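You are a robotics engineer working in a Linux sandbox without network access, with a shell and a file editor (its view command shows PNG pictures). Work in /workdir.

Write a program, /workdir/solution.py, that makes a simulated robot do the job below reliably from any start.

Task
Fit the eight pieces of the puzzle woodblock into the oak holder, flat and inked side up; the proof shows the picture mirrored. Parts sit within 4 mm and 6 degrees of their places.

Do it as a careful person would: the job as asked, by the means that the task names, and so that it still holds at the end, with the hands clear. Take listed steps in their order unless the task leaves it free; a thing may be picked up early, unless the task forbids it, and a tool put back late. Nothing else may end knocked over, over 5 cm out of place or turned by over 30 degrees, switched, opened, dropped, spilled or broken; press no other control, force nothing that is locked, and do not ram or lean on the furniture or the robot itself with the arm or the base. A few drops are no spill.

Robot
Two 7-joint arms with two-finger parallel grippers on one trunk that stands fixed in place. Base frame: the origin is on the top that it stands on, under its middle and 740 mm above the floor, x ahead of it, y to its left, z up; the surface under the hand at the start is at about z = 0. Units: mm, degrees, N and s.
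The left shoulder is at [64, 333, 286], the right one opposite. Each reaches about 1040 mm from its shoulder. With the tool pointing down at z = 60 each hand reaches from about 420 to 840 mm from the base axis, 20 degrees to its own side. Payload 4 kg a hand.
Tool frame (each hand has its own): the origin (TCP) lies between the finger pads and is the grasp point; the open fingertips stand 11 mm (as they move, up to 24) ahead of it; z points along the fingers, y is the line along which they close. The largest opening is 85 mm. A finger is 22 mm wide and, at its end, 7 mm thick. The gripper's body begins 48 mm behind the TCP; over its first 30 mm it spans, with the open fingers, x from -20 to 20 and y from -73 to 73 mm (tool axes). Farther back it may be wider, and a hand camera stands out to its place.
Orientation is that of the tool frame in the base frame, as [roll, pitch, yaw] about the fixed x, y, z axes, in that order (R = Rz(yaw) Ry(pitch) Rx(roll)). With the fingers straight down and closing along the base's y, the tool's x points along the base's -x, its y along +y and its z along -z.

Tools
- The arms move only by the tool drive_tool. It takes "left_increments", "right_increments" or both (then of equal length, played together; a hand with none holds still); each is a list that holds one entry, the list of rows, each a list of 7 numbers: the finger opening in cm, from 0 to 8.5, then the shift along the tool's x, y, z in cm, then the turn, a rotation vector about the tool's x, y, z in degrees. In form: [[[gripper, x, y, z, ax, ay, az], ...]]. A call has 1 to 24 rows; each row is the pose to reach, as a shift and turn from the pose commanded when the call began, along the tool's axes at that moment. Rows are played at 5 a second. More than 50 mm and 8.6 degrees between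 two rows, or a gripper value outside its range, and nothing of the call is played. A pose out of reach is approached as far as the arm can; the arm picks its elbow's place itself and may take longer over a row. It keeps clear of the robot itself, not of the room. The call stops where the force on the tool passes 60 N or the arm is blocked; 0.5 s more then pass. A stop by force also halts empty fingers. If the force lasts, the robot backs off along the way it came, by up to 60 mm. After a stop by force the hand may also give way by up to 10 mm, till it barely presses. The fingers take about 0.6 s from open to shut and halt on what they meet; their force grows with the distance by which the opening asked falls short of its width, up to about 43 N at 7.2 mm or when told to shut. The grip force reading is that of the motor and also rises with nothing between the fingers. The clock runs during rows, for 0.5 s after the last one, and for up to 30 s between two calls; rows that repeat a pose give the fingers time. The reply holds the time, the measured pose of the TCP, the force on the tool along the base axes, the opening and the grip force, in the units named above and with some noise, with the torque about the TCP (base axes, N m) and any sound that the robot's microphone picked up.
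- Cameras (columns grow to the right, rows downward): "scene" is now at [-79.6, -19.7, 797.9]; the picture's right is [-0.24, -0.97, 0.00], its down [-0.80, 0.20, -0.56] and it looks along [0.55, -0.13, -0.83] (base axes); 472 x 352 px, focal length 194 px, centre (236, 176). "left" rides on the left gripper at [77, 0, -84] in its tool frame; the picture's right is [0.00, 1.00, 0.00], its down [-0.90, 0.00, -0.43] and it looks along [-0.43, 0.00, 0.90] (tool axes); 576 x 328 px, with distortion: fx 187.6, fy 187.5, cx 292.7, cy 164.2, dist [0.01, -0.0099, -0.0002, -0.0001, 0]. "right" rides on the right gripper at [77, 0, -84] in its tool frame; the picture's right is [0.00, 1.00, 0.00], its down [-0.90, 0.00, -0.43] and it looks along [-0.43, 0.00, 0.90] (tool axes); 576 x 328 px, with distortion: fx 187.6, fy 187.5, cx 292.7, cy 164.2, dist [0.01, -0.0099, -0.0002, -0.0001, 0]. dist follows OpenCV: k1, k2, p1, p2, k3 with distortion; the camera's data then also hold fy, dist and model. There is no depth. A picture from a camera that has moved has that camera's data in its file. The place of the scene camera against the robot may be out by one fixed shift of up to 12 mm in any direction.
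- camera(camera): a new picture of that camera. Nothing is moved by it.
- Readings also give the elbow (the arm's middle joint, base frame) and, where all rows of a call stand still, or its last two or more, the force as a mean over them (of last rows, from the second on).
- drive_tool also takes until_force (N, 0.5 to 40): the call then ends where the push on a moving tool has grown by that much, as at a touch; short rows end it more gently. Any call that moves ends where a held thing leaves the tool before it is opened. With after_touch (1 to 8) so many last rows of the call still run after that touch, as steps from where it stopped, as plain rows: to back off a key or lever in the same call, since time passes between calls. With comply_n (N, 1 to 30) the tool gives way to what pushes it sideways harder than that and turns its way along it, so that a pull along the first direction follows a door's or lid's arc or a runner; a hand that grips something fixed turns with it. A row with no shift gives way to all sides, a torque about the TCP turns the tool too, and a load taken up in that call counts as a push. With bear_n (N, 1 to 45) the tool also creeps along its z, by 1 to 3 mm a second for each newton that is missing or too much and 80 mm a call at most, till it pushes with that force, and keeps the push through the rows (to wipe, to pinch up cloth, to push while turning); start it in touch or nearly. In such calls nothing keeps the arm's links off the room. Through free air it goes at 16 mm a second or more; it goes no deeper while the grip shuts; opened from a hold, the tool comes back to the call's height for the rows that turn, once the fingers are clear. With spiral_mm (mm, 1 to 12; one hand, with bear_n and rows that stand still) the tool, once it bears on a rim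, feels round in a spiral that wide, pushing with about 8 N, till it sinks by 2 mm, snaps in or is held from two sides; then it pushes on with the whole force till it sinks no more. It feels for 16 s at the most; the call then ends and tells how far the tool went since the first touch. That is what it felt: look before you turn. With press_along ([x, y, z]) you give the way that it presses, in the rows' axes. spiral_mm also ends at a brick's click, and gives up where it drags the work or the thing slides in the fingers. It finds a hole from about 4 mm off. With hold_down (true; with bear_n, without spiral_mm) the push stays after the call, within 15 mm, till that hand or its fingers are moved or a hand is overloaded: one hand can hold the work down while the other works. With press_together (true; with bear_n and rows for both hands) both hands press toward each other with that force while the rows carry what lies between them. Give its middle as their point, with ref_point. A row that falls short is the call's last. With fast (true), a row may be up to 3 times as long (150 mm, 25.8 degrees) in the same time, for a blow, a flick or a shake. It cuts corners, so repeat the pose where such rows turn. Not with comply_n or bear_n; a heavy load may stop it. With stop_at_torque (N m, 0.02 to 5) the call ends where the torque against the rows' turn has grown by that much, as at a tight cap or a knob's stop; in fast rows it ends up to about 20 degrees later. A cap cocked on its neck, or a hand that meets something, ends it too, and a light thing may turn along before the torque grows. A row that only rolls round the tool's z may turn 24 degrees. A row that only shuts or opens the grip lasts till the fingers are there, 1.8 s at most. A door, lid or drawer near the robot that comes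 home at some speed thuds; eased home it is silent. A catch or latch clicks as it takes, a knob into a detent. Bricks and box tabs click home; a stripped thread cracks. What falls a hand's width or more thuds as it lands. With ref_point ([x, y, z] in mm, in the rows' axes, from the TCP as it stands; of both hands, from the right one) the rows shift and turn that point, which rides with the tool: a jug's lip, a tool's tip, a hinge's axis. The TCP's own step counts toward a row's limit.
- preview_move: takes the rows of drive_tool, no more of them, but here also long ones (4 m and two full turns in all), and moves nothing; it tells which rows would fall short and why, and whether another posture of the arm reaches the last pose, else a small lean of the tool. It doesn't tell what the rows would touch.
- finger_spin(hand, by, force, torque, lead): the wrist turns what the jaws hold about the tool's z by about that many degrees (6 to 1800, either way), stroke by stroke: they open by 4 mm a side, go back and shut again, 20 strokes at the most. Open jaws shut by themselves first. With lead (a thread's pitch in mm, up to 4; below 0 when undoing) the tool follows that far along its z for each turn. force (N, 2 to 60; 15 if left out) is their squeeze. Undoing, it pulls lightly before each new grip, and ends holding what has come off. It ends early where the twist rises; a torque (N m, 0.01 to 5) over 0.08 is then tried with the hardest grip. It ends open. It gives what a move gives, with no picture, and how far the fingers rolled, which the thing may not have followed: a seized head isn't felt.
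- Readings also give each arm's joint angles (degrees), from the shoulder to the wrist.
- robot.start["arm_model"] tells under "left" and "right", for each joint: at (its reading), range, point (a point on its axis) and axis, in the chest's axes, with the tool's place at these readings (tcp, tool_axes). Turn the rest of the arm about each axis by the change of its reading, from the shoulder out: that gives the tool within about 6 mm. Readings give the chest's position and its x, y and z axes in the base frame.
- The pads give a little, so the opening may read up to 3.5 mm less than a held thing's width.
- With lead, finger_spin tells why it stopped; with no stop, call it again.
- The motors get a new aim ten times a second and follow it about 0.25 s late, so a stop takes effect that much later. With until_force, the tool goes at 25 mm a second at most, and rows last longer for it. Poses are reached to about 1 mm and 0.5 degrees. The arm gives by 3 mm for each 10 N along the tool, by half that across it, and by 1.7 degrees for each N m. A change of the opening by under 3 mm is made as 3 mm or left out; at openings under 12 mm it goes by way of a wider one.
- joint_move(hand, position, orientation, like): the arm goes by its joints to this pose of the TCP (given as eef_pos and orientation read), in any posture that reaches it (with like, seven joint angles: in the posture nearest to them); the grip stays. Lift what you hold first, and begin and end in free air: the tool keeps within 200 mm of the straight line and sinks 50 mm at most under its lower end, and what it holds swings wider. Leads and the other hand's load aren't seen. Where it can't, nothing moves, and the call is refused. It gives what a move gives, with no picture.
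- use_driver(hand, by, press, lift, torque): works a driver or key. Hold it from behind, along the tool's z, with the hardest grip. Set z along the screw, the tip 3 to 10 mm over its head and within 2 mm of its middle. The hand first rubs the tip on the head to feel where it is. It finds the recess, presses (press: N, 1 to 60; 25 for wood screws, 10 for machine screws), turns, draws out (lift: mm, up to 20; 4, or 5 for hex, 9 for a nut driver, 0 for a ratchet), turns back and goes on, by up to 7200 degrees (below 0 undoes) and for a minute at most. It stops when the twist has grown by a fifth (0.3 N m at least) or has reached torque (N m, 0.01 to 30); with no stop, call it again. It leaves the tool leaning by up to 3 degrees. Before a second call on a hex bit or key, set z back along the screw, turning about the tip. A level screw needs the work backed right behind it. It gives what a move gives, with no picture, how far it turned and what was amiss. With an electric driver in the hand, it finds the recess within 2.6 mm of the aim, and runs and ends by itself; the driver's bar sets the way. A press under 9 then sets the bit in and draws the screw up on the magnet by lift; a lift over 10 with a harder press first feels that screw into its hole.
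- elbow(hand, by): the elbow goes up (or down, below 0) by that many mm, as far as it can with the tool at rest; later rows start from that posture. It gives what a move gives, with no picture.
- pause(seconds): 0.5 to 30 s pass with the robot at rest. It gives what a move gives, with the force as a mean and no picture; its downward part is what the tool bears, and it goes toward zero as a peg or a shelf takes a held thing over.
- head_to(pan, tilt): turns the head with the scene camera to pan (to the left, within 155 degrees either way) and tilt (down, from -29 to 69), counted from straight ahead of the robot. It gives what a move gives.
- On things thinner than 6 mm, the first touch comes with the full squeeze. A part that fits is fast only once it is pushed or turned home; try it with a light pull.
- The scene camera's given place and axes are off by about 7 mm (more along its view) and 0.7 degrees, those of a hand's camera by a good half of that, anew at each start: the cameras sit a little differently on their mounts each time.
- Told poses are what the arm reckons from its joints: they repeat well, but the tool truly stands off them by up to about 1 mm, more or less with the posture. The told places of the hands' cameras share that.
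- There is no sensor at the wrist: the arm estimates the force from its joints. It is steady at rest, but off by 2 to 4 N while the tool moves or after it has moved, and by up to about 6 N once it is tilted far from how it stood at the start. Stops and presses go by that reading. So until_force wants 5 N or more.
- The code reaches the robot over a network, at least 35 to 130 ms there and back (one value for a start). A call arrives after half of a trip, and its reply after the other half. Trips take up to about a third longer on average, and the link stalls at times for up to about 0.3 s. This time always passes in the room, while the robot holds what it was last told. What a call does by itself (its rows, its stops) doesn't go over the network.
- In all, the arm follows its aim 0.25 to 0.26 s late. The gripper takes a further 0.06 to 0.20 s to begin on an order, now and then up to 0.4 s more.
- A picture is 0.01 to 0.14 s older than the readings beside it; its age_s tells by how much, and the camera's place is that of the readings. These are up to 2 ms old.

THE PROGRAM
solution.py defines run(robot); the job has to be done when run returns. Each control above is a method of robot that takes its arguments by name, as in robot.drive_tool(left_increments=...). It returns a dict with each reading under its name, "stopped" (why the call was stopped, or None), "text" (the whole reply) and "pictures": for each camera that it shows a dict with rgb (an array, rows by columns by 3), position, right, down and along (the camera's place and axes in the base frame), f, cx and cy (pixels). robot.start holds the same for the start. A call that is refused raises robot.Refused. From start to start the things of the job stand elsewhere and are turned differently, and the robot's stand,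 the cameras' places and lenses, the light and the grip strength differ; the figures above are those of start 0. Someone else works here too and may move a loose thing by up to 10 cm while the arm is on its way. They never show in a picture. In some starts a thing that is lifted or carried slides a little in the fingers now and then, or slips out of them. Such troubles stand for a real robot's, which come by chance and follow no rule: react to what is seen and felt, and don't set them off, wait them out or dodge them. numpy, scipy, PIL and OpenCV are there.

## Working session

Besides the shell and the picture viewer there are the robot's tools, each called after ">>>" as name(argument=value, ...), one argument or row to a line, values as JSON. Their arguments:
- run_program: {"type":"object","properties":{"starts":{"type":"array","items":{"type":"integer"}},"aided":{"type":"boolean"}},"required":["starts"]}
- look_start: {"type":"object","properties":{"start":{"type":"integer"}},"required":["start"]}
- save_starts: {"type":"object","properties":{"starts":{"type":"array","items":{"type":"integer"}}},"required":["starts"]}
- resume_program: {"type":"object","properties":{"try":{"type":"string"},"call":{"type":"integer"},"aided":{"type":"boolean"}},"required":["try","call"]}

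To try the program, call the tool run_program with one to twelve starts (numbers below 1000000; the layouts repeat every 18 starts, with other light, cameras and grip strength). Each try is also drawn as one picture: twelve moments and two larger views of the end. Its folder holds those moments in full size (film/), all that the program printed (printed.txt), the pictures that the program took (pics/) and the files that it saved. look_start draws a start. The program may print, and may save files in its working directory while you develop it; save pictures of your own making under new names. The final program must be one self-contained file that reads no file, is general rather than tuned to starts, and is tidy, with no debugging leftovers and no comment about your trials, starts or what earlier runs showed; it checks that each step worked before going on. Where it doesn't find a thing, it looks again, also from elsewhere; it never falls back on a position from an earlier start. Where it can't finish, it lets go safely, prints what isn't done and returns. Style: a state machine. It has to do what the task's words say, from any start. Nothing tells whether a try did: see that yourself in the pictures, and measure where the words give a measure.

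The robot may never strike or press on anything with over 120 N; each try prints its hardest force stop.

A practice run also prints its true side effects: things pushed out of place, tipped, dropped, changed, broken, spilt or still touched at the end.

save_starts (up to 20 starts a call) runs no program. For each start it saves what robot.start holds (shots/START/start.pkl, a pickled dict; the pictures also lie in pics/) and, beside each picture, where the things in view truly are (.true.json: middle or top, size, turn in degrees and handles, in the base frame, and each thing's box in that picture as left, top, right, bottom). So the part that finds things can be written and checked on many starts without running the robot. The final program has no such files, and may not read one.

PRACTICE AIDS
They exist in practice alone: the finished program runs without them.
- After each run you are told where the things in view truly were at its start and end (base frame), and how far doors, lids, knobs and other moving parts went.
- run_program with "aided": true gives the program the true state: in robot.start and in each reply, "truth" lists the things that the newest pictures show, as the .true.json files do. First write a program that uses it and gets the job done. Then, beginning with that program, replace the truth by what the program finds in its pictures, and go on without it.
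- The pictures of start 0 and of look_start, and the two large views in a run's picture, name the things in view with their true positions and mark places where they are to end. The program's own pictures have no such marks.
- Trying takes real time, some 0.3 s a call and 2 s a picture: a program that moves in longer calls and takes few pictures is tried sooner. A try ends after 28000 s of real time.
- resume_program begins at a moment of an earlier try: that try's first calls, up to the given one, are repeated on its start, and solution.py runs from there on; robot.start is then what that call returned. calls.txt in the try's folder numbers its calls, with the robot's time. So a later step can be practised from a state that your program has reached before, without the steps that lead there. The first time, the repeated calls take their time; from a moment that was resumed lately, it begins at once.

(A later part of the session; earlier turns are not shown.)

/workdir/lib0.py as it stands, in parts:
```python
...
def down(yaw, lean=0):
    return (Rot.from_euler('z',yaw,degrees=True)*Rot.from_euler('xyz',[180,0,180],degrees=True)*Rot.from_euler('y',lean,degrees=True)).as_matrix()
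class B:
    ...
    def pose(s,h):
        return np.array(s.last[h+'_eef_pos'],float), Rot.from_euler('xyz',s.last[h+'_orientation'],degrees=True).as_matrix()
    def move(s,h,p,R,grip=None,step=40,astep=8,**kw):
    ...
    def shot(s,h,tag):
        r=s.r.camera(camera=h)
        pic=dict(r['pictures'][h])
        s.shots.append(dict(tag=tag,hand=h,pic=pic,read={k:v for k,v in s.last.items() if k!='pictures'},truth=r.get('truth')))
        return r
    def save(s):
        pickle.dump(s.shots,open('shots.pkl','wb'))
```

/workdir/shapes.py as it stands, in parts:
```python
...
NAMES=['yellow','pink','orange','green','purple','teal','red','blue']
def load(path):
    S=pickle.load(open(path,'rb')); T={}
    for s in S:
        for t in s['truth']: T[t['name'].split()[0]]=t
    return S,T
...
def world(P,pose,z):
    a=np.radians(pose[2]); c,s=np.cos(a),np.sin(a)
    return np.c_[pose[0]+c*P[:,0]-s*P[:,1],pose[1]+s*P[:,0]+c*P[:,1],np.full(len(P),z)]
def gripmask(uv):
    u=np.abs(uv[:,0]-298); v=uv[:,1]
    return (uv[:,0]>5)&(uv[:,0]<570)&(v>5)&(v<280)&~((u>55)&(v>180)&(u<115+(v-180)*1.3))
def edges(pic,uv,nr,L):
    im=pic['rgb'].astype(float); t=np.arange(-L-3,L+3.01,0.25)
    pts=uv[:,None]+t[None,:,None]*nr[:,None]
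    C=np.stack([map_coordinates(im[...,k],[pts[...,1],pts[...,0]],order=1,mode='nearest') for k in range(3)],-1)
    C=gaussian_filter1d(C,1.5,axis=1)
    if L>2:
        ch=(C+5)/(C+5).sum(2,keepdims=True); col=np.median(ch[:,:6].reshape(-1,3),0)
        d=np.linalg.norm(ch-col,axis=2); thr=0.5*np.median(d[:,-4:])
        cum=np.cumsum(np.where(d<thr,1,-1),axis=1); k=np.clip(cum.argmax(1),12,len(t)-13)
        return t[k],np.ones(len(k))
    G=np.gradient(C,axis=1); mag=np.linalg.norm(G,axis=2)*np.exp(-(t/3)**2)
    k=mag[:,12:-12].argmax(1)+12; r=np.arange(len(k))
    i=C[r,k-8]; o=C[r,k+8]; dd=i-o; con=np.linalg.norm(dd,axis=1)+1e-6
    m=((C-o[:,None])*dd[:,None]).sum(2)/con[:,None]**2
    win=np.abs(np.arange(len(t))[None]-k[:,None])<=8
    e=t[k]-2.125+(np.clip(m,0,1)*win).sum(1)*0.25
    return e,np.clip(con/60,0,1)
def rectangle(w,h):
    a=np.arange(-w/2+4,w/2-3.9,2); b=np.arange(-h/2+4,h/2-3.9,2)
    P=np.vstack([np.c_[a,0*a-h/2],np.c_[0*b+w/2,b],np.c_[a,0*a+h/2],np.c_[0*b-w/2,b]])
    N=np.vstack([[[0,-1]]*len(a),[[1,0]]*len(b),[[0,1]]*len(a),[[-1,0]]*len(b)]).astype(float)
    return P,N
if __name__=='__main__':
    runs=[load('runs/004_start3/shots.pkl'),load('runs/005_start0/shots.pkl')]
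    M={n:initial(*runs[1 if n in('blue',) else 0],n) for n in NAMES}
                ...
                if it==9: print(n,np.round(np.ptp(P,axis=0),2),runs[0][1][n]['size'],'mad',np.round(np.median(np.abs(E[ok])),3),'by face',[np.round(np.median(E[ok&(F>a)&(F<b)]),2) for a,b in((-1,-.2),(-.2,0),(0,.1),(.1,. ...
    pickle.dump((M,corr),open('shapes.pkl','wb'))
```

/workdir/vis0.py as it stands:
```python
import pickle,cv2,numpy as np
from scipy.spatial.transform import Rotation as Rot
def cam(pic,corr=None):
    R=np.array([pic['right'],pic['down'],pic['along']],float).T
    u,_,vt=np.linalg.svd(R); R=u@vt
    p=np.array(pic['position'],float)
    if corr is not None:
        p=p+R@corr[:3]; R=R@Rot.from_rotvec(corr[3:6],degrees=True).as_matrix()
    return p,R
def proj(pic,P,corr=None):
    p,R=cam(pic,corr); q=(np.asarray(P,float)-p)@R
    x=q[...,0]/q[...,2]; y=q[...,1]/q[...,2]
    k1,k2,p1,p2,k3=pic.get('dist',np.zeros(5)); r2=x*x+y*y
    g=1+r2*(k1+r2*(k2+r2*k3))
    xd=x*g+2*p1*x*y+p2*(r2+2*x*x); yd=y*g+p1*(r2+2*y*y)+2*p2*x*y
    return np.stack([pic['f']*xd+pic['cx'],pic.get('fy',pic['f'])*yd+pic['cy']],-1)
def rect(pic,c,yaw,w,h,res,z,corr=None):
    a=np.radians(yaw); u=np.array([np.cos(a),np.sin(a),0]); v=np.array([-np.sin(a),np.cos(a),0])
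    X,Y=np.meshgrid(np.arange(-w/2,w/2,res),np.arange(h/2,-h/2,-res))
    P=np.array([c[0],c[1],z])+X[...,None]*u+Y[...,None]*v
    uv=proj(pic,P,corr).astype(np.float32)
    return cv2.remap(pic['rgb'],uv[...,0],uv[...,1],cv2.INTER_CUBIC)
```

```bash
cd /workdir; cat > holder.py <<'E'
from shapes import *
M,corr=pickle.load(open('shapes.pkl','rb'))
runs=[load('runs/004_start3/shots.pkl'),load('runs/005_start0/shots.pkl')]
# mean profiles across each edge, rectified at the rim's height
import matplotlib; matplotlib.use('Agg'); import matplotlib.pyplot as plt
for ri,(S,T) in enumerate(runs):
    t=T['oak']; pose=np.array([*t['centre'][:2],t['yaw']])
    for s in S:
        if s['tag']!='holder' or s['pic']['position'][2]>250: continue
        pic=s['pic']; c=corr[ri,s['hand']].copy(); dims=np.array([181,131,216,166.])
        def pts(x,dims,off=0):
            out=[]
            for w,h in (dims[:2],dims[2:]):
                P,N=rectangle(*( (181,131) if w<200 else (216,166)))
                P=P+N*(np.abs(N)@((np.array([w,h])-( (181,131) if w<200 else (216,166)))/2))[:,None]
                out.append((P+off*N,N))
            P=np.vstack([o[0] for o in out]); N=np.vstack([o[1] for o in out]); inner=np.arange(len(P))<len(out[0][0])
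            return proj(pic,world(P,pose,23),x),P,N,inner
        x=c.copy()
        for L in (2,2,2,2):
            uv,P,N,inner=pts(x,dims); nn=pts(x,dims,0.1)[0]-uv
            tg=proj(pic,world(P+0.1*np.c_[-N[:,1],N[:,0]],pose,23),x)-uv
            nr=np.c_[tg[:,1],-tg[:,0]]; nr/=np.linalg.norm(nr,axis=1)[:,None]
            e,w=edges(pic,uv,nr,L); w=w*gripmask(uv); tgt=uv+e[:,None]*nr
            def f(y): return np.r_[((pts(y[:6],y[6:])[0]-tgt)*nr).sum(1)*w/0.3,(y[:6]-c)/[1,1,1,.2,.2,.2],(y[8:]-[216,166])/0.05]
            r=least_squares(f,np.r_[x,dims],loss='soft_l1'); x=r.x[:6]; dims=r.x[6:]
        print(ri,s['hand'],np.round(x-c,2),np.round(dims,2),np.round(np.median(np.abs(r.fun))*0.3,2))
E
export OMP_NUM_THREADS=1; python3 holder.py 2>&1 | tail -20; python3 -c "import matplotlib; print(matplotlib.__version__)"; python3 -c "import shapely"; python3 -c "import mujoco"
```

```text
Traceback (most recent call last):
  File "/workdir/holder.py", line 5, in <module>
    import matplotlib; matplotlib.use('Agg'); import matplotlib.pyplot as plt
    ^^^^^^^^^^^^^^^^^
ModuleNotFoundError: No module named 'matplotlib'Traceback (most recent call last):
  File "<string>", line 1, in <module>
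    import matplotlib; print(matplotlib.__version__)
    ^^^^^^^^^^^^^^^^^
ModuleNotFoundError: No module named 'matplotlib'
Traceback (most recent call last):
  File "<string>", line 1, in <module>
    import shapely
ModuleNotFoundError: No module named 'shapely'
```

```bash
cd /workdir; sed -i '/matplotlib/d' holder.py; export OMP_NUM_THREADS=1; python3 holder.py 2>&1 | tail -20
```

```text
0 left [-0.03  0.91  0.31  0.18  0.06 -0.16] [180.69 130.5  215.96 166.07] 0.03
0 left [ 0.04  0.24 -0.08  0.05  0.12 -0.26] [181.21 130.99 216.   166.  ] 0.02
0 left [-0.1   0.76 -0.32  0.12  0.08 -0.23] [180.94 130.74 216.02 165.97] 0.06
0 left [-0.06  0.57  0.32  0.14  0.02 -0.23] [180.66 130.82 216.   166.  ] 0.03
0 right [-0.09 -0.13 -0.71  0.05  0.06 -0.12] [180.95 130.76 215.94 166.35] 0.06
0 right [-0.16  0.01 -0.66 -0.08  0.23 -0.12] [181.23 131.13 216.   166.  ] 0.02
0 right [ 0.9   0.41 -0.21 -0.11 -0.15 -0.24] [181.04 130.78 216.02 165.97] 0.05
0 right [-0.29  0.13 -0.18 -0.08 -0.04 -0.28] [180.73 131.12 216.   166.  ] 0.03
1 right [ 0.19  0.93 -0.79  0.15 -0.29  0.01] [180.97 131.   216.03 165.95] 0.05
1 right [-0.06  0.2  -0.95  0.11 -0.02  0.09] [180.85 131.18 215.94 166.14] 0.05
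1 right [-0.35  0.02 -0.91  0.    0.11  0.14] [181.2  131.12 216.   166.  ] 0.04
1 right [ 1.06  0.14 -0.71 -0.03 -0.38  0.06] [180.91 131.04 215.97 166.05] 0.05
```

```bash
cd /workdir; cat > assemble.py <<'E'
from shapes import *
from scipy.spatial import cKDTree
M,corr=pickle.load(open('shapes.pkl','rb'))
def align(P):
    # turn so that the long straight edge is level
    best=None
    for sgn in (1,-1):
        top=P[sgn*P[:,1]>(sgn*P[:,1]).max()-0.9]
        if best is None or np.ptp(top[:,0])>np.ptp(best[:,0]): best=top
    x0,x1=best[:,0].min()+5,best[:,0].max()-5; b=best[(best[:,0]>x0)&(best[:,0]<x1)]
    if np.ptp(best[:,0])<30: return P,0
    a=np.degrees(np.polyfit(b[:,0],b[:,1],1)[0]); return world(P,[0,0,-a],0)[:,:2],a
for n in NAMES:
    M[n],a=align(M[n]); print(n,round(a,2),np.round(np.ptp(M[n],axis=0),2))
def put(n,xmin=None,xmax=None,ymin=None,ymax=None):
    P=M[n]; d=np.zeros(2)
    def e(v): return np.median(v[v>v.max()-0.3])
    if xmin is not None: d[0]=xmin+e(-P[:,0])
    if xmax is not None: d[0]=xmax-e(P[:,0])
    if ymin is not None: d[1]=ymin+e(-P[:,1])
    if ymax is not None: d[1]=ymax-e(P[:,1])
    return P+d
A=dict(yellow=put('yellow',xmin=-89.5,ymax=64.5),pink=put('pink',xmax=89.5,ymax=64.5),red=put('red',xmin=-89.5,ymin=-64.5),blue=put('blue',xmax=89.5,ymin=-64.5))
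def sd(P,Q):
    c=Q.astype(np.float32).reshape(-1,1,2); return -np.array([cv2.pointPolygonTest(c,(float(x),float(y)),True) for x,y in P])
for top in (-9,-9.5,-10,-10.5,-11):
    A['teal']=put('teal',xmin=-89.5,ymax=top)
    A['green']=put('green',xmin=-89.5,ymin=top+1);A['purple']=put('purple',xmax=89.5,ymin=top+1)
    print(top,[ (a,b,np.round(np.percentile([d for d in sd(A[a],A[b]) if d<3] or [9],[5,50]),2).tolist()) for a,b in (('teal','red'),('teal','blue'),('green','yellow'),('purple','pink'))])
import sys
top=float(sys.argv[1])
A['teal']=put('teal',xmin=-89.5,ymax=top);A['green']=put('green',xmin=-89.5,ymin=top+1);A['purple']=put('purple',xmax=89.5,ymin=top+1)
def f(x):
    P=world(M['orange'],x,0)[::3,:2]; return np.min([sd(P,A[n]) for n in ('yellow','pink','green','purple')],0)-1
r=least_squares(f,[-4,20,0.1],loss='soft_l1',f_scale=0.3,diff_step=1e-2); print(r.x,np.percentile(r.fun+1,[5,50,95])); A['orange']=world(M['orange'],r.x,0)[:,:2]
for i,a in enumerate(NAMES):
    for b in NAMES[i+1:]:
        d=sd(A[a],A[b]); d=d[d<2.5]
        if len(d)>3: print(a,b,np.round(np.percentile(d,[0,10,50,90]),2))
pickle.dump(A,open('assembly0.pkl','wb'))
k=8; im=np.full((140*k,190*k,3),255,np.uint8)
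for n in NAMES: cv2.polylines(im,[np.round(np.c_[A[n][:,0]+95,70-A[n][:,1]]*k*16).astype(np.int32)],True,(0,0,0),1,cv2.LINE_AA,4)
for x in range(-90,91,10): cv2.putText(im,str(x),((x+95)*k-10,15),0,0.4,(0,0,255)); cv2.line(im,((x+95)*k,20),((x+95)*k,140*k),(255,220,220))
for y in range(-60,61,10): cv2.putText(im,str(y),(0,(70-y)*k+4),0,0.4,(0,0,255)); cv2.line(im,(30,(70-y)*k),(190*k,(70-y)*k),(255,220,220))
cv2.imwrite('v/a.png',im)
E
python3 assemble.py -10
```

```text
yellow 0.16 [83.66 46.72]
pink 0.26 [101.59  52.79]
orange 0 [49.11 44.85]
green -0.43 [92.21 44.58]
purple -0.1 [84.93 34.06]
teal 0.02 [178.89  32.14]
red 0.1 [90.05 39.71]
blue -0.04 [114.43  32.67]
-9 [('teal', 'red', [0.56, 0.99]), ('teal', 'blue', [0.92, 1.28]), ('green', 'yellow', [1.27, 1.81]), ('purple', 'pink', [1.11, 1.47])]
-9.5 [('teal', 'red', [0.08, 0.51]), ('teal', 'blue', [0.43, 0.8]), ('green', 'yellow', [1.65, 2.21]), ('purple', 'pink', [1.6, 1.93])]
-10 [('teal', 'red', [-0.4, 0.02]), ('teal', 'blue', [-0.06, 0.32]), ('green', 'yellow', [2.04, 2.6]), ('purple', 'pink', [2.09, 2.37])]
-10.5 [('teal', 'red', [-0.87, -0.46]), ('teal', 'blue', [-0.55, -0.17]), ('green', 'yellow', [2.41, 2.81]), ('purple', 'pink', [2.56, 2.78])]
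-11 [('teal', 'red', [-1.35, -0.93]), ('teal', 'blue', [-1.04, -0.66]), ('green', 'yellow', [2.8, 2.84]), ('purple', 'pink', [2.99, 2.99])]
[ 3.9162436  20.84859977  2.40451979] [0.45661677 1.34745994 2.54624265]
yellow pink [-0.19 -0.14 -0.09  1.23]
yellow orange [0.3  0.37 0.8  1.6 ]
yellow green [1.99 2.04 2.35 2.47]
pink orange [0.4  0.62 1.5  2.26]
pink purple [2.06 2.1  2.3  2.46]
orange green [1.24 1.29 1.53 2.03]
orange purple [0.86 0.92 1.16 1.75]
green teal [0.7  0.97 1.1  1.23]
purple teal [0.83 0.93 1.01 1.09]
teal red [-0.43 -0.38  0.02  0.39]
teal blue [-0.11  0.    0.31  0.92]
red blue [1.04 1.09 1.28 1.53]
```

View /workdir/v/a.png

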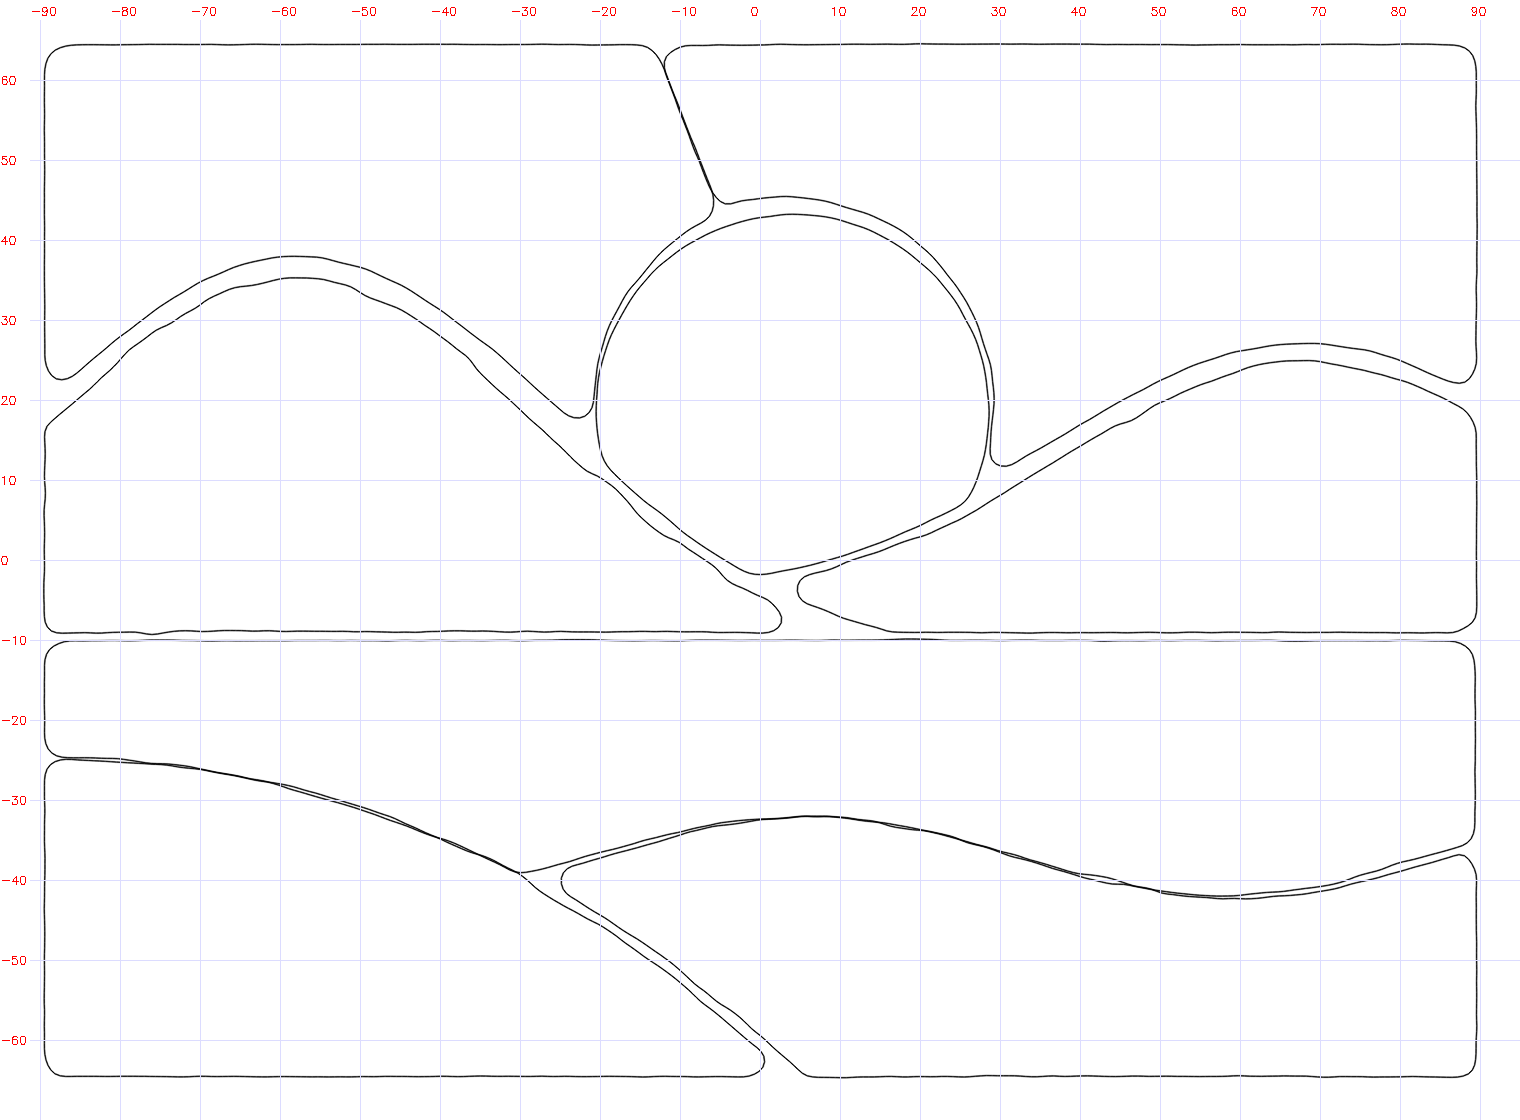

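```bash
cd /workdir; sed -i "s/im=pic\['rgb'\].astype(float); t=/im=pic['rgb'].astype(float); im=im if L>2 else 255*(im\/255)**GAM; t=/; s/^import sys$/import sys,os; GAM=float(os.environ.get('GAM',2.2))/; s/np.clip(con\/60,0,1)/np.clip(con\/(0.35*np.linalg.norm(i+o,axis=1)\/2+1e-6),0,1)/" shapes.py; export OMP_NUM_THREADS=1; python3 shapes.py 2>&1 | sed 's/np.float64//g' | tail -12; python3 holder.py; python3 assemble.py -8.5 | tail -13
cat lib0.py > solution.py; cat >> solution.py <<'E'
def run(robot):
    b=B(robot); h='left'
    T={t['name'].split()[0] if 'piece' in t['name'] else t['name']:t for t in robot.start['truth']}
    b.move('right',[400,-400,280],down(0))
    t0=b.last['t']
    b.last=robot.joint_move(hand=h,position=[340,10,150],orientation=[180,0,-90],like=[45,20,0,100,0,60,45]); print(b.last['text'])
    def raw(rows,**kw):
        b.last=robot.drive_tool(left_increments=[[[float(v) for v in r] for r in rows]],**kw); r=b.last
        print(np.round(rows[-1],2),len(rows),kw,'->',r['left_eef_pos'],r['left_orientation'],r['left_contact_force'],r['left_opening'],r['left_gripper_force'],r['stopped'],r['t'])
    for i in range(4): raw([[8.5,0,0,0,0,0,0]])
    for i in range(2): raw([[8.5,0,0,0,0,0,0]]*5)
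    for i in range(5): raw([[8.5,0.03,0,0,0,0,0]])
    for i in range(5): raw([[8.5,-0.03,0,0,0,0,0]])
    for i in range(5): raw([[8.5,0,0.1,0,0,0,0]]*2)
    for i in range(5): raw([[8.5,0,0,0,0,0,0.2]]*2)
    for i in range(6): raw([[8.5,0,0,1.5*(-1)**i*k/4,0,0,0] for k in (1,2,3,4,4)])
    for op in (0,2.5,4.5,8.5):
        for name,p in (('floor',[340,10]),('rim',[340,109]),('board',[340,150])):
            if op and name!='board': continue
            b.move(h,[*p,70],down(90),grip=op*10)
            raw([[op,0,0,k*0.2,0,0,0] for k in range(1,25)]+[],until_force=6)
            if not b.last['stopped']: raw([[op,0,0,k*0.1,0,0,0] for k in range(1,15)]+[],until_force=6)
            print('TOUCH',op,name,b.last['left_eef_pos'], b.last['text'][-300:] if op==0 and name=='floor' else '')
            raw([[op,0,0,0,0,0,0]]*3)
            b.move(h,[*p,70],down(90))
    b.move(h,[340,70,70],down(0),grip=0)
    b.move(h,[340,70,40],down(0))
    raw([[0,0,k*0.15,0,0,0,0] for k in range(1,25)],until_force=12)
    raw([[0,0,0,0,0,0,0]]*3)
    b.move(h,[340,70,40],down(0)); b.move(h,[340,70,150],down(0))
E
```

```text
(0, 'left') [-4.34  4.5  -1.76 -0.04  0.32  0.01] [0.19 0.17 1.02 0.08] {'green': [0.1, -0.2, 0.1], 'orange': [-0.4, 0.2, 1.8], 'teal': [-0.3, -0.1, 0.1], 'yellow': [0.2, -0.3, -0.1]}
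(0, 'right') [-0.69  2.76  4.4  -0.09 -0.14 -0.06] [0.23 0.26 0.7  0.08] {'pink': [0.5, -0.6, 0.0], 'purple': [0.4, -0.9, 0.4], 'red': [1.0, -0.7, 0.1]}
(1, 'left') [ 2.73 -0.79 -5.29  0.07  0.3   0.19] [0.28 0.19 1.05 0.06] {'green': [-0.6, 0.3, 0.3], 'orange': [0.4, -0.0, 2.0], 'teal': [0.1, -0.3, 0.1], 'yellow': [-0.8, -0.3, -0.8]}
(1, 'right') [ 2.03 -0.8   6.12 -0.35 -0.2  -0.04] [0.25 0.16 0.75 0.09] {'blue': [0.2, 0.8, -0.2], 'pink': [-0.1, 0.9, -0.5], 'purple': [0.2, 0.6, -0.2], 'red': [0.6, 0.2, -0.3]}
yellow [83.7  46.73] [83.0, 47.0, 18.0] mad 0.042 by face [(-0.01), (-0.01), (0.01), (-0.04), (-0.02)]
pink [101.57  52.88] [101.0, 53.0, 18.0] mad 0.058 by face [(-0.01), (0.0), (-0.0), (-0.01), (-0.02)]
orange [49.18 44.77] [49.0, 45.0, 18.0] mad 0.05 by face [(-0.01), (-0.01), (-0.01), (nan), (nan)]
green [92.04 44.92] [93.0, 45.0, 18.0] mad 0.101 by face [(0.02), (0.0), (0.01), (0.01), (0.04)]
purple [85.02 34.14] [85.0, 34.0, 18.0] mad 0.089 by face [(-0.0), (0.01), (-0.03), (-0.01), (-0.01)]
teal [178.74  32.2 ] [179.0, 32.0, 18.0] mad 0.066 by face [(0.0), (0.0), (-0.02), (-0.0), (0.03)]
red [89.8  39.74] [90.0, 40.0, 18.0] mad 0.087 by face [(0.0), (-0.01), (0.09), (-0.01), (nan)]
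blue [114.26  32.85] [115.0, 33.0, 18.0] mad 0.07 by face [(0.0), (0.01), (-0.03), (0.02), (0.13)]
0 left [ 0.23  0.38  0.34 -0.09 -0.01 -0.22] [181.06 130.72 215.95 166.2 ] 0.04
0 left [-0.66  0.2  -0.01 -0.1   0.3  -0.2 ] [181.82 131.39 216.   166.  ] 0.04
0 left [-0.01 -0.14 -0.48 -0.25  0.05 -0.27] [181.36 131.08 216.05 165.88] 0.07
0 left [ 0.71 -0.48 -0.12 -0.25 -0.22 -0.29] [180.85 131.24 216.   166.  ] 0.05
0 right [-0.08  0.15 -0.82  0.13  0.07 -0.11] [181.31 130.95 215.93 166.54] 0.07
0 right [-0.72  0.64 -0.75  0.11  0.39 -0.03] [181.73 131.45 216.   166.  ] 0.03
0 right [ 0.57  0.54 -0.35 -0.06 -0.06 -0.17] [181.4  130.96 216.04 165.93] 0.06
0 right [ 0.01  0.1  -0.45 -0.06 -0.13 -0.26] [180.92 131.36 216.   166.  ] 0.04
1 right [ 0.14  1.14 -0.84  0.22 -0.24 -0.11] [181.23 131.21 216.05 165.83] 0.06
1 right [-0.27  0.27 -1.    0.13  0.07 -0.02] [181.08 131.36 215.95 166.11] 0.06
1 right [-1.    0.52 -0.99  0.12  0.33  0.07] [181.65 131.44 216.   166.  ] 0.05
1 right [ 0.9  -0.22 -0.82 -0.13 -0.3  -0.05] [181.1  131.17 215.98 166.03] 0.06
[ 3.93216258 21.74758031  3.17248381] [0.42148819 0.89955306 1.97836279]
yellow pink [-0.09 -0.03  0.02  1.33]
yellow orange [0.3  0.34 0.52 0.98]
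yellow green [0.96 1.15 1.55 2.32]
pink orange [0.56 0.63 1.06 1.58]
pink purple [0.82 0.88 1.27 1.46]
orange green [0.73 0.86 1.26 1.7 ]
orange purple [0.47 0.58 0.77 1.52]
green teal [0.72 0.86 1.03 1.16]
purple teal [0.77 0.83 1.   1.15]
teal red [0.89 0.94 1.23 1.57]
teal blue [1.07 1.28 1.57 2.06]
red blue [1.01 1.09 1.36 1.56]
```

>>> run_program(
  starts=[3],
  aided=true,
)

```text
start 3: the program ran to its end; ended at 101 s after 65 calls; force stops 0; side effects: none; picture: runs/006_start3/film.png
truly, at the start (base frame, mm): orange woodblock piece middle [377.0, 373.0, 18.0], turned -104.0 degrees; yellow woodblock piece middle [350.0, 212.0, 18.0], turned -143.0 degrees; pink woodblock piece middle [416.0, -191.0, 18.0], turned -82.0 degrees; green woodblock piece middle [278.0, 350.0, 18.0], turned -140.0 degrees; purple woodblock piece middle [479.0, -289.0, 18.0], turned 11.0 degrees; teal woodblock piece middle [459.0, 259.0, 18.0], turned -90.0 degrees; blue woodblock piece middle [213.0, -302.0, 16.0], turned -15.0 degrees; red woodblock piece middle [340.0, -372.0, 18.0], turned -10.0 degrees; woodblock proof middle [600.0, -90.0, 120.0], turned -90.0 degrees; woodblock work board middle [360.0, 10.0, 5.0], turned -90.0 degrees; oak block holder middle [340.0, 10.0, 16.0], turned -90.0 degrees
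truly, at the end (base frame, mm): orange woodblock piece middle [377.0, 374.0, 18.0], turned -104.0 degrees; yellow woodblock piece middle [350.0, 212.0, 18.0], turned -143.0 degrees; pink woodblock piece middle [416.0, -191.0, 18.0], turned -82.0 degrees; green woodblock piece middle [278.0, 350.0, 18.0], turned -140.0 degrees; purple woodblock piece middle [479.0, -289.0, 18.0], turned 11.0 degrees; teal woodblock piece middle [459.0, 259.0, 18.0], turned -90.0 degrees; blue woodblock piece middle [213.0, -302.0, 16.0], turned -15.0 degrees; red woodblock piece middle [340.0, -372.0, 18.0], turned -10.0 degrees; oak block holder middle [340.0, 15.0, 16.0], turned -90.0 degrees; woodblock work board middle [360.0, 10.0, 5.0], turned -90.0 degrees; woodblock proof middle [600.0, -90.0, 120.0], turned -90.0 degrees
 -> [339.1, 150.1, 32.9] [179.9, 0.2, -90.0] [-1.3, 0.7, -1.1] 24.8 0.1 None 69.1
move left [340 150  70] err [ 0.2 -0.7  0. ] [-0.3 -0.   0. ] None t 69.9 q [23.5, 27.8, -11.6, 126.0, 11.4, 26.9, 46.0] [] 0.76
move left [340 150  70] err [ 0.3  0.6 -0.4] [ 0.2 -0.   0. ] None t 71.2 q [24.1, 28.0, -11.2, 125.8, 11.7, 27.4, 45.6] [] 0.8
[4.5 0.  0.  4.8 0.  0.  0. ] 24 {'until_force': 6} -> [339.9, 150.7, 30.8] [-180.0, 0.2, -90.0] [-2.1, 0.3, -0.2] 44.8 0.1 stopped in row 21 (left hand): the force on the tool changed by as much as was asked; the commanded pose now lies on the row's line, as far along as the tool got 76.0
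TOUCH 4.5 board [339.9, 150.7, 30.8] 
[4.5 0.  0.  0.  0.  0.  0. ] 3 {} -> [340.2, 150.6, 30.7] [-180.0, 0.2, -90.0] [-1.6, 0.0, -0.6] 44.8 0.5 None 77.2
move left [340 150  70] err [-0.3  0.1  0.1] [-0.3 -0.   0. ] None t 78.0 q [23.3, 27.8, -11.9, 126.1, 11.9, 26.9, 45.5] [] 0.67
move left [340 150  70] err [ 0.1 -0.2  0.1] [0.3 0.  0. ] None t 79.2 q [24.0, 27.9, -11.5, 125.7, 12.1, 27.5, 44.9] [] 0.8
[8.5 0.  0.  4.8 0.  0.  0. ] 24 {'until_force': 6} -> [340.0, 150.1, 22.1] [180.0, 0.3, -90.0] [-1.5, 0.3, -1.0] 84.8 0.1 None 84.6
[8.5 0.  0.  1.4 0.  0.  0. ] 14 {'until_force': 6} -> [340.5, 149.7, 20.0] [180.0, 0.2, -90.0] [0.1, 1.7, -1.3] 84.8 0.2 stopped in row 6 (left hand): the force on the tool changed by as much as was asked; the commanded pose now lies on the row's line, as far along as the tool got 86.5
TOUCH 8.5 board [340.5, 149.7, 20.0] 
[8.5 0.  0.  0.  0.  0.  0. ] 3 {} -> [340.5, 149.7, 20.0] [180.0, 0.2, -90.0] [-0.2, 1.7, -0.9] 84.8 0.5 None 87.6
move left [340 150  70] err [-0.6  0.6  0.8] [0.2 0.1 0. ] None t 88.6 q [23.3, 27.8, -12.2, 125.8, 12.5, 27.6, 44.7] [] 1.03
move left [340  70  70] err [ 0.5 -0.5 -0.8] [ 0.   0.1 -0.2] None t 91.6 q [16.4, 37.4, -37.5, 116.1, 36.3, 38.5, 102.5] [] 2.42
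move left [340  70  40] err [-0.4 -0.1  0.2] [-0.1  0.1  0. ] None t 92.3 q [19.1, 40.4, -33.7, 117.5, 40.1, 33.8, 99.1] [] 0.76
[0.  0.  3.6 0.  0.  0.  0. ] 24 {'until_force': 12} -> [340.0, 100.1, 41.3] [-179.0, 0.1, -179.8] [-1.5, -8.5, -1.2] 0.0 27.7 None 97.7
[0 0 0 0 0 0 0] 3 {} -> [340.0, 100.1, 41.3] [-179.0, 0.1, -179.8] [-1.5, -8.4, -1.0] 0.0 27.6 None 98.9
move left [340  70  40] err [ 0.5  6.4 -1.9] [ 0.9 -0.1  0.3] None t 99.7 q [19.8, 40.3, -32.4, 117.8, 39.9, 33.8, 99.1] [] 1.01
move left [340  70 150] err [-1.1 -0.2 -0.1] [-0.2  0.1 -0.3] None t 100.8 q [9.9, 29.1, -45.8, 111.1, 26.5, 50.8, 111.0] [] 0.93
```

```bash
cd /workdir; cut -c1-190 runs/006_start3/printed.txt | sed -n 1,75p
```

```text
move right [ 400 -400  280] err [-0.2 -0.3 -0.8] [ 0.2 -0.3  0. ] None t 1.0 q [37.1, 9.6, 57.7, 105.5, -8.9, 69.3, -156.6] [] 0.69
t: 7.0
left_eef_pos: [340.1, 10.4, 149.9]
left_orientation: [-180.0, 0.2, -89.8]
left_contact_force: [-0.4, 1.0, -1.0]
left_torque: [-0.1, -0.09, 0.09]
left_opening: 85.2
left_gripper_force: 0.1
left_joint angles: [42.3, 26.8, -9.0, 103.9, 5.4, 49.9, 36.0]
left_elbow: [203.1, 207.0, 662.3]
right_eef_pos: [400.3, -400.4, 279.2]
right_orientation: [179.9, 0.0, 180.0]
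right_contact_force: [0.0, -1.2, -1.8]
right_torque: [0.24, -0.02, 0.08]
right_opening: 85.2
right_gripper_force: 0.1
right_joint angles: [36.9, 10.0, 57.6, 105.2, -9.1, 69.6, -156.5]
right_elbow: [128.1, -289.8, 698.8]
chest position: [0.1, -0.0, 285.9]
chest axes: [[1.0, 0.0, 0.0], [0.0, 1.0, 0.0], [0.0, 0.0, 1.0]]
head pan, tilt: [-1.7, 62.9]
[8.5 0.  0.  0.  0.  0.  0. ] 1 {} -> [339.9, 10.4, 149.9] [-180.0, 0.2, -89.8] [-0.7, 0.6, -0.6] 85.2 0.0 None 7.8
[8.5 0.  0.  0.  0.  0.  0. ] 1 {} -> [339.9, 10.4, 149.8] [-180.0, 0.2, -89.8] [-0.8, 0.6, -0.5] 85.2 0.0 None 8.6
[8.5 0.  0.  0.  0.  0.  0. ] 1 {} -> [339.9, 10.4, 149.9] [-180.0, 0.2, -89.8] [-0.7, 0.6, -0.6] 85.2 0.1 None 9.4
[8.5 0.  0.  0.  0.  0.  0. ] 1 {} -> [339.9, 10.4, 149.9] [-180.0, 0.2, -89.8] [-0.7, 0.6, -0.7] 85.2 0.0 None 10.2
[8.5 0.  0.  0.  0.  0.  0. ] 5 {} -> [339.9, 10.4, 149.9] [-180.0, 0.2, -89.8] [-0.7, 0.6, -0.5] 85.2 0.1 None 11.7
[8.5 0.  0.  0.  0.  0.  0. ] 5 {} -> [339.9, 10.4, 149.9] [-180.0, 0.2, -89.8] [-0.6, 0.7, -0.6] 85.2 0.0 None 13.3
[8.5  0.03 0.   0.   0.   0.   0.  ] 1 {} -> [339.9, 9.4, 149.8] [-180.0, 0.2, -89.8] [-0.1, 0.1, -0.5] 85.2 0.0 None 14.1
[8.5  0.03 0.   0.   0.   0.   0.  ] 1 {} -> [339.9, 9.5, 149.8] [-180.0, 0.2, -89.8] [0.0, 0.0, -0.6] 85.2 0.1 None 14.9
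[8.5  0.03 0.   0.   0.   0.   0.  ] 1 {} -> [339.9, 9.5, 149.8] [-180.0, 0.2, -89.8] [0.0, 0.1, -0.5] 85.2 0.1 None 15.8
[8.5  0.03 0.   0.   0.   0.   0.  ] 1 {} -> [339.9, 8.7, 149.6] [-180.0, 0.2, -89.9] [-1.1, -0.4, -1.1] 85.2 0.0 None 16.6
[8.5  0.03 0.   0.   0.   0.   0.  ] 1 {} -> [340.0, 9.0, 149.8] [180.0, 0.2, -89.8] [-1.5, -0.3, -0.8] 85.2 0.1 None 17.3
[ 8.5  -0.03  0.    0.    0.    0.    0.  ] 1 {} -> [340.0, 9.0, 149.7] [180.0, 0.2, -89.8] [-1.4, -0.3, -0.7] 85.2 0.0 None 18.1
[ 8.5  -0.03  0.    0.    0.    0.    0.  ] 1 {} -> [340.0, 9.0, 149.7] [180.0, 0.2, -89.8] [-1.5, -0.1, -0.8] 85.2 0.1 None 18.9
[ 8.5  -0.03  0.    0.    0.    0.    0.  ] 1 {} -> [340.0, 9.0, 149.7] [180.0, 0.2, -89.8] [-1.5, -0.2, -0.8] 85.2 0.0 None 19.6
[ 8.5  -0.03  0.    0.    0.    0.    0.  ] 1 {} -> [340.0, 9.9, 149.7] [180.0, 0.2, -89.8] [-1.3, -0.9, -2.3] 85.2 0.1 None 20.4
[ 8.5  -0.03  0.    0.    0.    0.    0.  ] 1 {} -> [340.1, 9.8, 149.8] [180.0, 0.2, -89.8] [-1.3, -0.8, -2.1] 85.2 0.2 None 21.2
[8.5 0.  0.1 0.  0.  0.  0. ] 2 {} -> [338.9, 10.0, 149.7] [180.0, 0.2, -89.8] [-1.7, 0.7, -1.9] 85.2 0.1 None 22.2
[8.5 0.  0.1 0.  0.  0.  0. ] 2 {} -> [338.0, 10.0, 149.8] [180.0, 0.2, -89.8] [0.1, 0.9, 0.0] 85.2 0.0 None 23.1
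[8.5 0.  0.1 0.  0.  0.  0. ] 2 {} -> [337.1, 10.0, 150.0] [180.0, 0.2, -89.8] [-1.4, 0.4, -1.2] 85.2 0.2 None 24.1
[8.5 0.  0.1 0.  0.  0.  0. ] 2 {} -> [336.3, 10.0, 150.0] [180.0, 0.2, -89.8] [-0.4, 1.8, -1.8] 85.2 0.1 None 25.1
[8.5 0.  0.1 0.  0.  0.  0. ] 2 {} -> [335.2, 10.0, 149.9] [180.0, 0.2, -89.8] [-1.1, 1.4, -2.4] 85.2 0.1 None 26.1
[8.5 0.  0.  0.  0.  0.  0.2] 2 {} -> [335.2, 10.0, 149.9] [-180.0, 0.2, -90.3] [-0.3, 1.9, -1.3] 85.2 0.1 None 27.1
[8.5 0.  0.  0.  0.  0.  0.2] 2 {} -> [335.2, 10.0, 149.9] [-180.0, 0.2, -90.3] [-0.2, 1.9, -1.4] 85.2 0.0 None 28.0
[8.5 0.  0.  0.  0.  0.  0.2] 2 {} -> [335.2, 10.0, 149.9] [-180.0, 0.2, -90.3] [-0.3, 2.0, -1.3] 85.2 0.2 None 29.0
[8.5 0.  0.  0.  0.  0.  0.2] 2 {} -> [335.2, 10.0, 149.9] [180.0, 0.2, -90.8] [-1.6, 1.0, 0.0] 85.2 0.1 None 30.0
[8.5 0.  0.  0.  0.  0.  0.2] 2 {} -> [335.2, 10.0, 149.9] [180.0, 0.2, -90.8] [-1.6, 1.1, -0.1] 85.2 0.0 None 30.9
[8.5 0.  0.  1.5 0.  0.  0. ] 5 {} -> [335.0, 10.1, 134.3] [180.0, 0.2, -90.8] [-1.6, 1.0, -2.0] 85.2 0.1 None 32.5
[ 8.5  0.   0.  -1.5  0.   0.   0. ] 5 {} -> [334.8, 10.1, 150.2] [180.0, 0.2, -90.8] [-1.4, 0.0, -1.6] 85.2 0.0 None 34.1
[8.5 0.  0.  1.5 0.  0.  0. ] 5 {} -> [335.1, 9.9, 134.7] [180.0, 0.2, -90.8] [-1.1, 0.9, -2.7] 85.2 0.0 None 35.6
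[ 8.5  0.   0.  -1.5  0.   0.   0. ] 5 {} -> [334.8, 9.9, 150.4] [180.0, 0.2, -90.8] [-0.2, 0.8, -1.2] 85.2 0.0 None 37.2
[8.5 0.  0.  1.5 0.  0.  0. ] 5 {} -> [335.1, 10.0, 134.5] [180.0, 0.2, -90.8] [0.0, 0.5, -1.4] 85.2 0.1 None 38.8
[ 8.5  0.   0.  -1.5  0.   0.   0. ] 5 {} -> [334.6, 10.0, 149.8] [180.0, 0.2, -90.8] [-1.4, -0.2, -3.0] 85.2 0.1 None 40.4
move left [340  10  70] err [ 0.3 -0.4  0.4] [-0.2  0.1 -0.4] None t 41.3 q [42.5, 35.0, -8.6, 108.8, 8.0, 36.7, 34.5] [] 0.7
[0.  0.  0.  4.8 0.  0.  0. ] 24 {'until_force': 6} -> [340.3, 9.2, 37.9] [-180.0, -0.2, -90.4] [0.3, -0.1, -2.1] 0.0 28.8 stopped in row 19 (left hand): the force on the tool changed by as 
TOUCH 0 floor [340.3, 9.2, 37.9] 0, -280.0]
chest position: [0.1, -0.0, 285.9]
chest axes: [[1.0, 0.0, 0.0], [0.0, 1.0, 0.0], [0.0, 0.0, 1.0]]
head pan, tilt: [-1.7, 62.9]
stopped in row 19 (left hand): the force on the tool changed by as much as was asked; the commanded pose now lies on the row's line, as far along as the tool got
[0 0 0 0 0 0 0] 3 {} -> [340.3, 9.3, 37.9] [-180.0, -0.2, -90.4] [0.3, 0.2, -2.5] 0.0 28.6 None 46.9
move left [340  10  70] err [0.3 0.  0. ] [-0.3 -0.1  0.1] None t 47.7 q [42.4, 34.9, -8.7, 109.1, 8.2, 36.3, 33.7] [] 0.95
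move left [340 109  70] err [-0.5  0.7  0.4] [ 0.1 -0.   0. ] None t 48.9 q [30.9, 29.4, -9.6, 121.7, 9.8, 29.6, 42.1] [] 0.96
[0.  0.  0.  4.8 0.  0.  0. ] 24 {'until_force': 6} -> [339.5, 109.1, 46.9] [180.0, 0.2, -90.0] [0.1, 0.5, -1.6] 0.0 28.5 stopped in row 15 (left hand): the force on the tool changed by as m
TOUCH 0 rim [339.5, 109.1, 46.9] 
[0 0 0 0 0 0 0] 3 {} -> [339.5, 109.1, 46.9] [180.0, 0.2, -90.0] [0.1, 0.3, -2.3] 0.0 28.9 None 53.6
move left [340 109  70] err [0.5 0.1 0.4] [ 0.2 -0.2 -0. ] None t 54.4 q [30.9, 29.5, -9.8, 121.5, 10.2, 29.7, 41.7] [] 0.96
move left [340 150  70] err [-1.   0.4 -0.6] [-0.3 -0.   0.1] None t 55.4 q [24.2, 27.7, -10.7, 126.3, 10.5, 26.6, 46.8] [] 0.92
[0.  0.  0.  4.8 0.  0.  0. ] 24 {'until_force': 6} -> [339.4, 149.7, 33.0] [180.0, -0.1, -90.0] [-1.5, -0.3, -0.8] 0.0 28.8 stopped in row 21 (left hand): the force on the tool changed by a
TOUCH 0 board [339.4, 149.7, 33.0] 
[0 0 0 0 0 0 0] 3 {} -> [339.4, 149.7, 33.0] [180.0, -0.2, -90.0] [-1.4, -0.2, -1.1] 0.0 28.0 None 61.2
move left [340 150  70] err [0.7 0.6 0.2] [ 0.1 -0.   0. ] None t 62.0 q [24.2, 27.8, -10.8, 125.8, 11.2, 27.3, 46.2] [] 0.85
move left [340 150  70] err [-0.4 -0.6 -0.1] [0.2 0.1 0. ] None t 63.3 q [24.6, 27.9, -10.7, 125.8, 11.2, 27.4, 45.9] [] 0.99
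[2.5 0.  0.  4.8 0.  0.  0. ] 24 {'until_force': 6} -> [339.0, 150.1, 32.9] [179.9, 0.2, -90.0] [-1.4, 0.7, -1.0] 24.8 0.0 stopped in row 20 (left hand): the force on the tool changed by as 
TOUCH 2.5 board [339.0, 150.1, 32.9] 
```

```bash
cd /workdir; cat > truths.py <<'E'
import json,numpy as np
def truth(s):
    th={}
    for c in ('scene','left','right'):
        for t in json.load(open(f'shots/{s}/pics/000_{c}.true.json'))['things']:
            n=t['name']; k=n.split()[0] if 'piece' in n else {'oak block holder':'holder','woodblock proof':'proof','woodblock work board':'board'}.get(n)
            if k: th[k]=t
    return th
if __name__=='__main__':
  for s in range(18):
    T=truth(s); out=[]
    for n in ['yellow','pink','orange','green','purple','teal','red','blue']:
        if n not in T: out.append(n+' ?'); continue
        c=np.array(T[n]['centre'][:2]); l=c-[60,330]; r=c-[60,-330]; dl,dr=np.linalg.norm(l),np.linalg.norm(r)
        if not(260<dl<700 or 260<dr<700) or min(dl,dr)<200:
            v=l if dl<dr else r
            ang=(T[n]['yaw']-np.degrees(np.arctan2(v[1],v[0]))+90)%180-90
            out.append(f"{n} {c.astype(int).tolist()} L{dl:.0f} R{dr:.0f} long-vs-radial {ang:.0f} tilt {T[n]['tilt']}")
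    print(s,'; '.join(out))
E
python3 truths.py
cat lib0.py > solution.py; cat >> solution.py <<'E'
def run(robot):
    b=B(robot); h='left'
    T={t['name'].split()[0] if 'piece' in t['name'] else t['name']:t for t in robot.start['truth']}
    b.move('right',[400,-400,280],down(0))
    b.move(h,[400,150,280],down(90))
    for op in (85,60,45,30,15,0):
        b.move(h,[400,480,120],down(90),grip=op); b.last=robot.pause(seconds=1); b.shot(h,f'open{op}'); print(b.last['left_opening'])
    b.move(h,[459,251,120],down(90),grip=45)
    b.move(h,[462,251,70],down(90)); b.shot(h,'pre')
    b.move(h,[462,251,44],down(90)); b.shot(h,'at')
    b.move(h,[462,251,44],down(90),grip=0); print(b.last['text']); b.shot(h,'closed')
    b.move(h,[462,251,75],down(90)); b.shot(h,'lifted')
    b.move(h,[318,2,75],down(90)); b.shot(h,'over')
    b.move(h,[318,2,62],down(90)); b.shot(h,'low')
    b.move(h,[318,2,49],down(90),step=2,until_force=6); print(b.last['text']); b.shot(h,'in')
    b.move(h,*b.pose(h),grip=34); print(b.last['text']); b.shot(h,'open')
    b.move(h,[318,2,100],down(90)); b.shot(h,'after')
    b.save()
E
```

```text
0 red [780, -538] L1128 R749 long-vs-radial 72 tilt 0
1 
2 
3 green [278, 350] L219 R714 long-vs-radial 35 tilt 0; blue [213, -302] L650 R156 long-vs-radial -25 tilt 8
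4 yellow [291, 420] L248 R785 long-vs-radial 7 tilt 0
5 orange [166, 304] L109 R643 long-vs-radial -5 tilt 0; green [195, 502] L219 R843 long-vs-radial 84 tilt 15; red [205, -222] L571 R181 long-vs-radial -30 tilt 0
6 orange [240, 311] L181 R666 long-vs-radial -83 tilt 0; blue [202, -228] L576 R175 long-vs-radial 70 tilt 0
7 yellow [296, 397] L245 R764 long-vs-radial -83 tilt 0
8 purple [752, -531] L1105 R721 long-vs-radial 65 tilt 0
9 
10 green [226, 389] L176 R738 long-vs-radial -57 tilt 0; blue [181, -180] L524 R193 long-vs-radial -74 tilt 0
11 purple [798, -498] L1109 R757 long-vs-radial 56 tilt 0
12 yellow [250, 422] L211 R776 long-vs-radial -51 tilt 0; green [180, 557] L257 R895 long-vs-radial -13 tilt 0
13 yellow [241, 333] L181 R687 long-vs-radial 61 tilt 0; green [171, 503] L206 R840 long-vs-radial -79 tilt 14; purple [234, -262] L617 R187 long-vs-radial -38 tilt 0
14 orange [219, 513] L242 R858 long-vs-radial 69 tilt 15; green [233, 411] L191 R761 long-vs-radial 43 tilt 0; blue [185, -178] L523 R197 long-vs-radial 53 tilt 0
15 
16 yellow [172, 304] L115 R644 long-vs-radial 36 tilt 0; green [208, 480] L211 R823 long-vs-radial -41 tilt 0; blue [113, -233] L565 R111 long-vs-radial -56 tilt 8
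17 red [737, -570] L1126 R718 long-vs-radial -55 tilt 13
```

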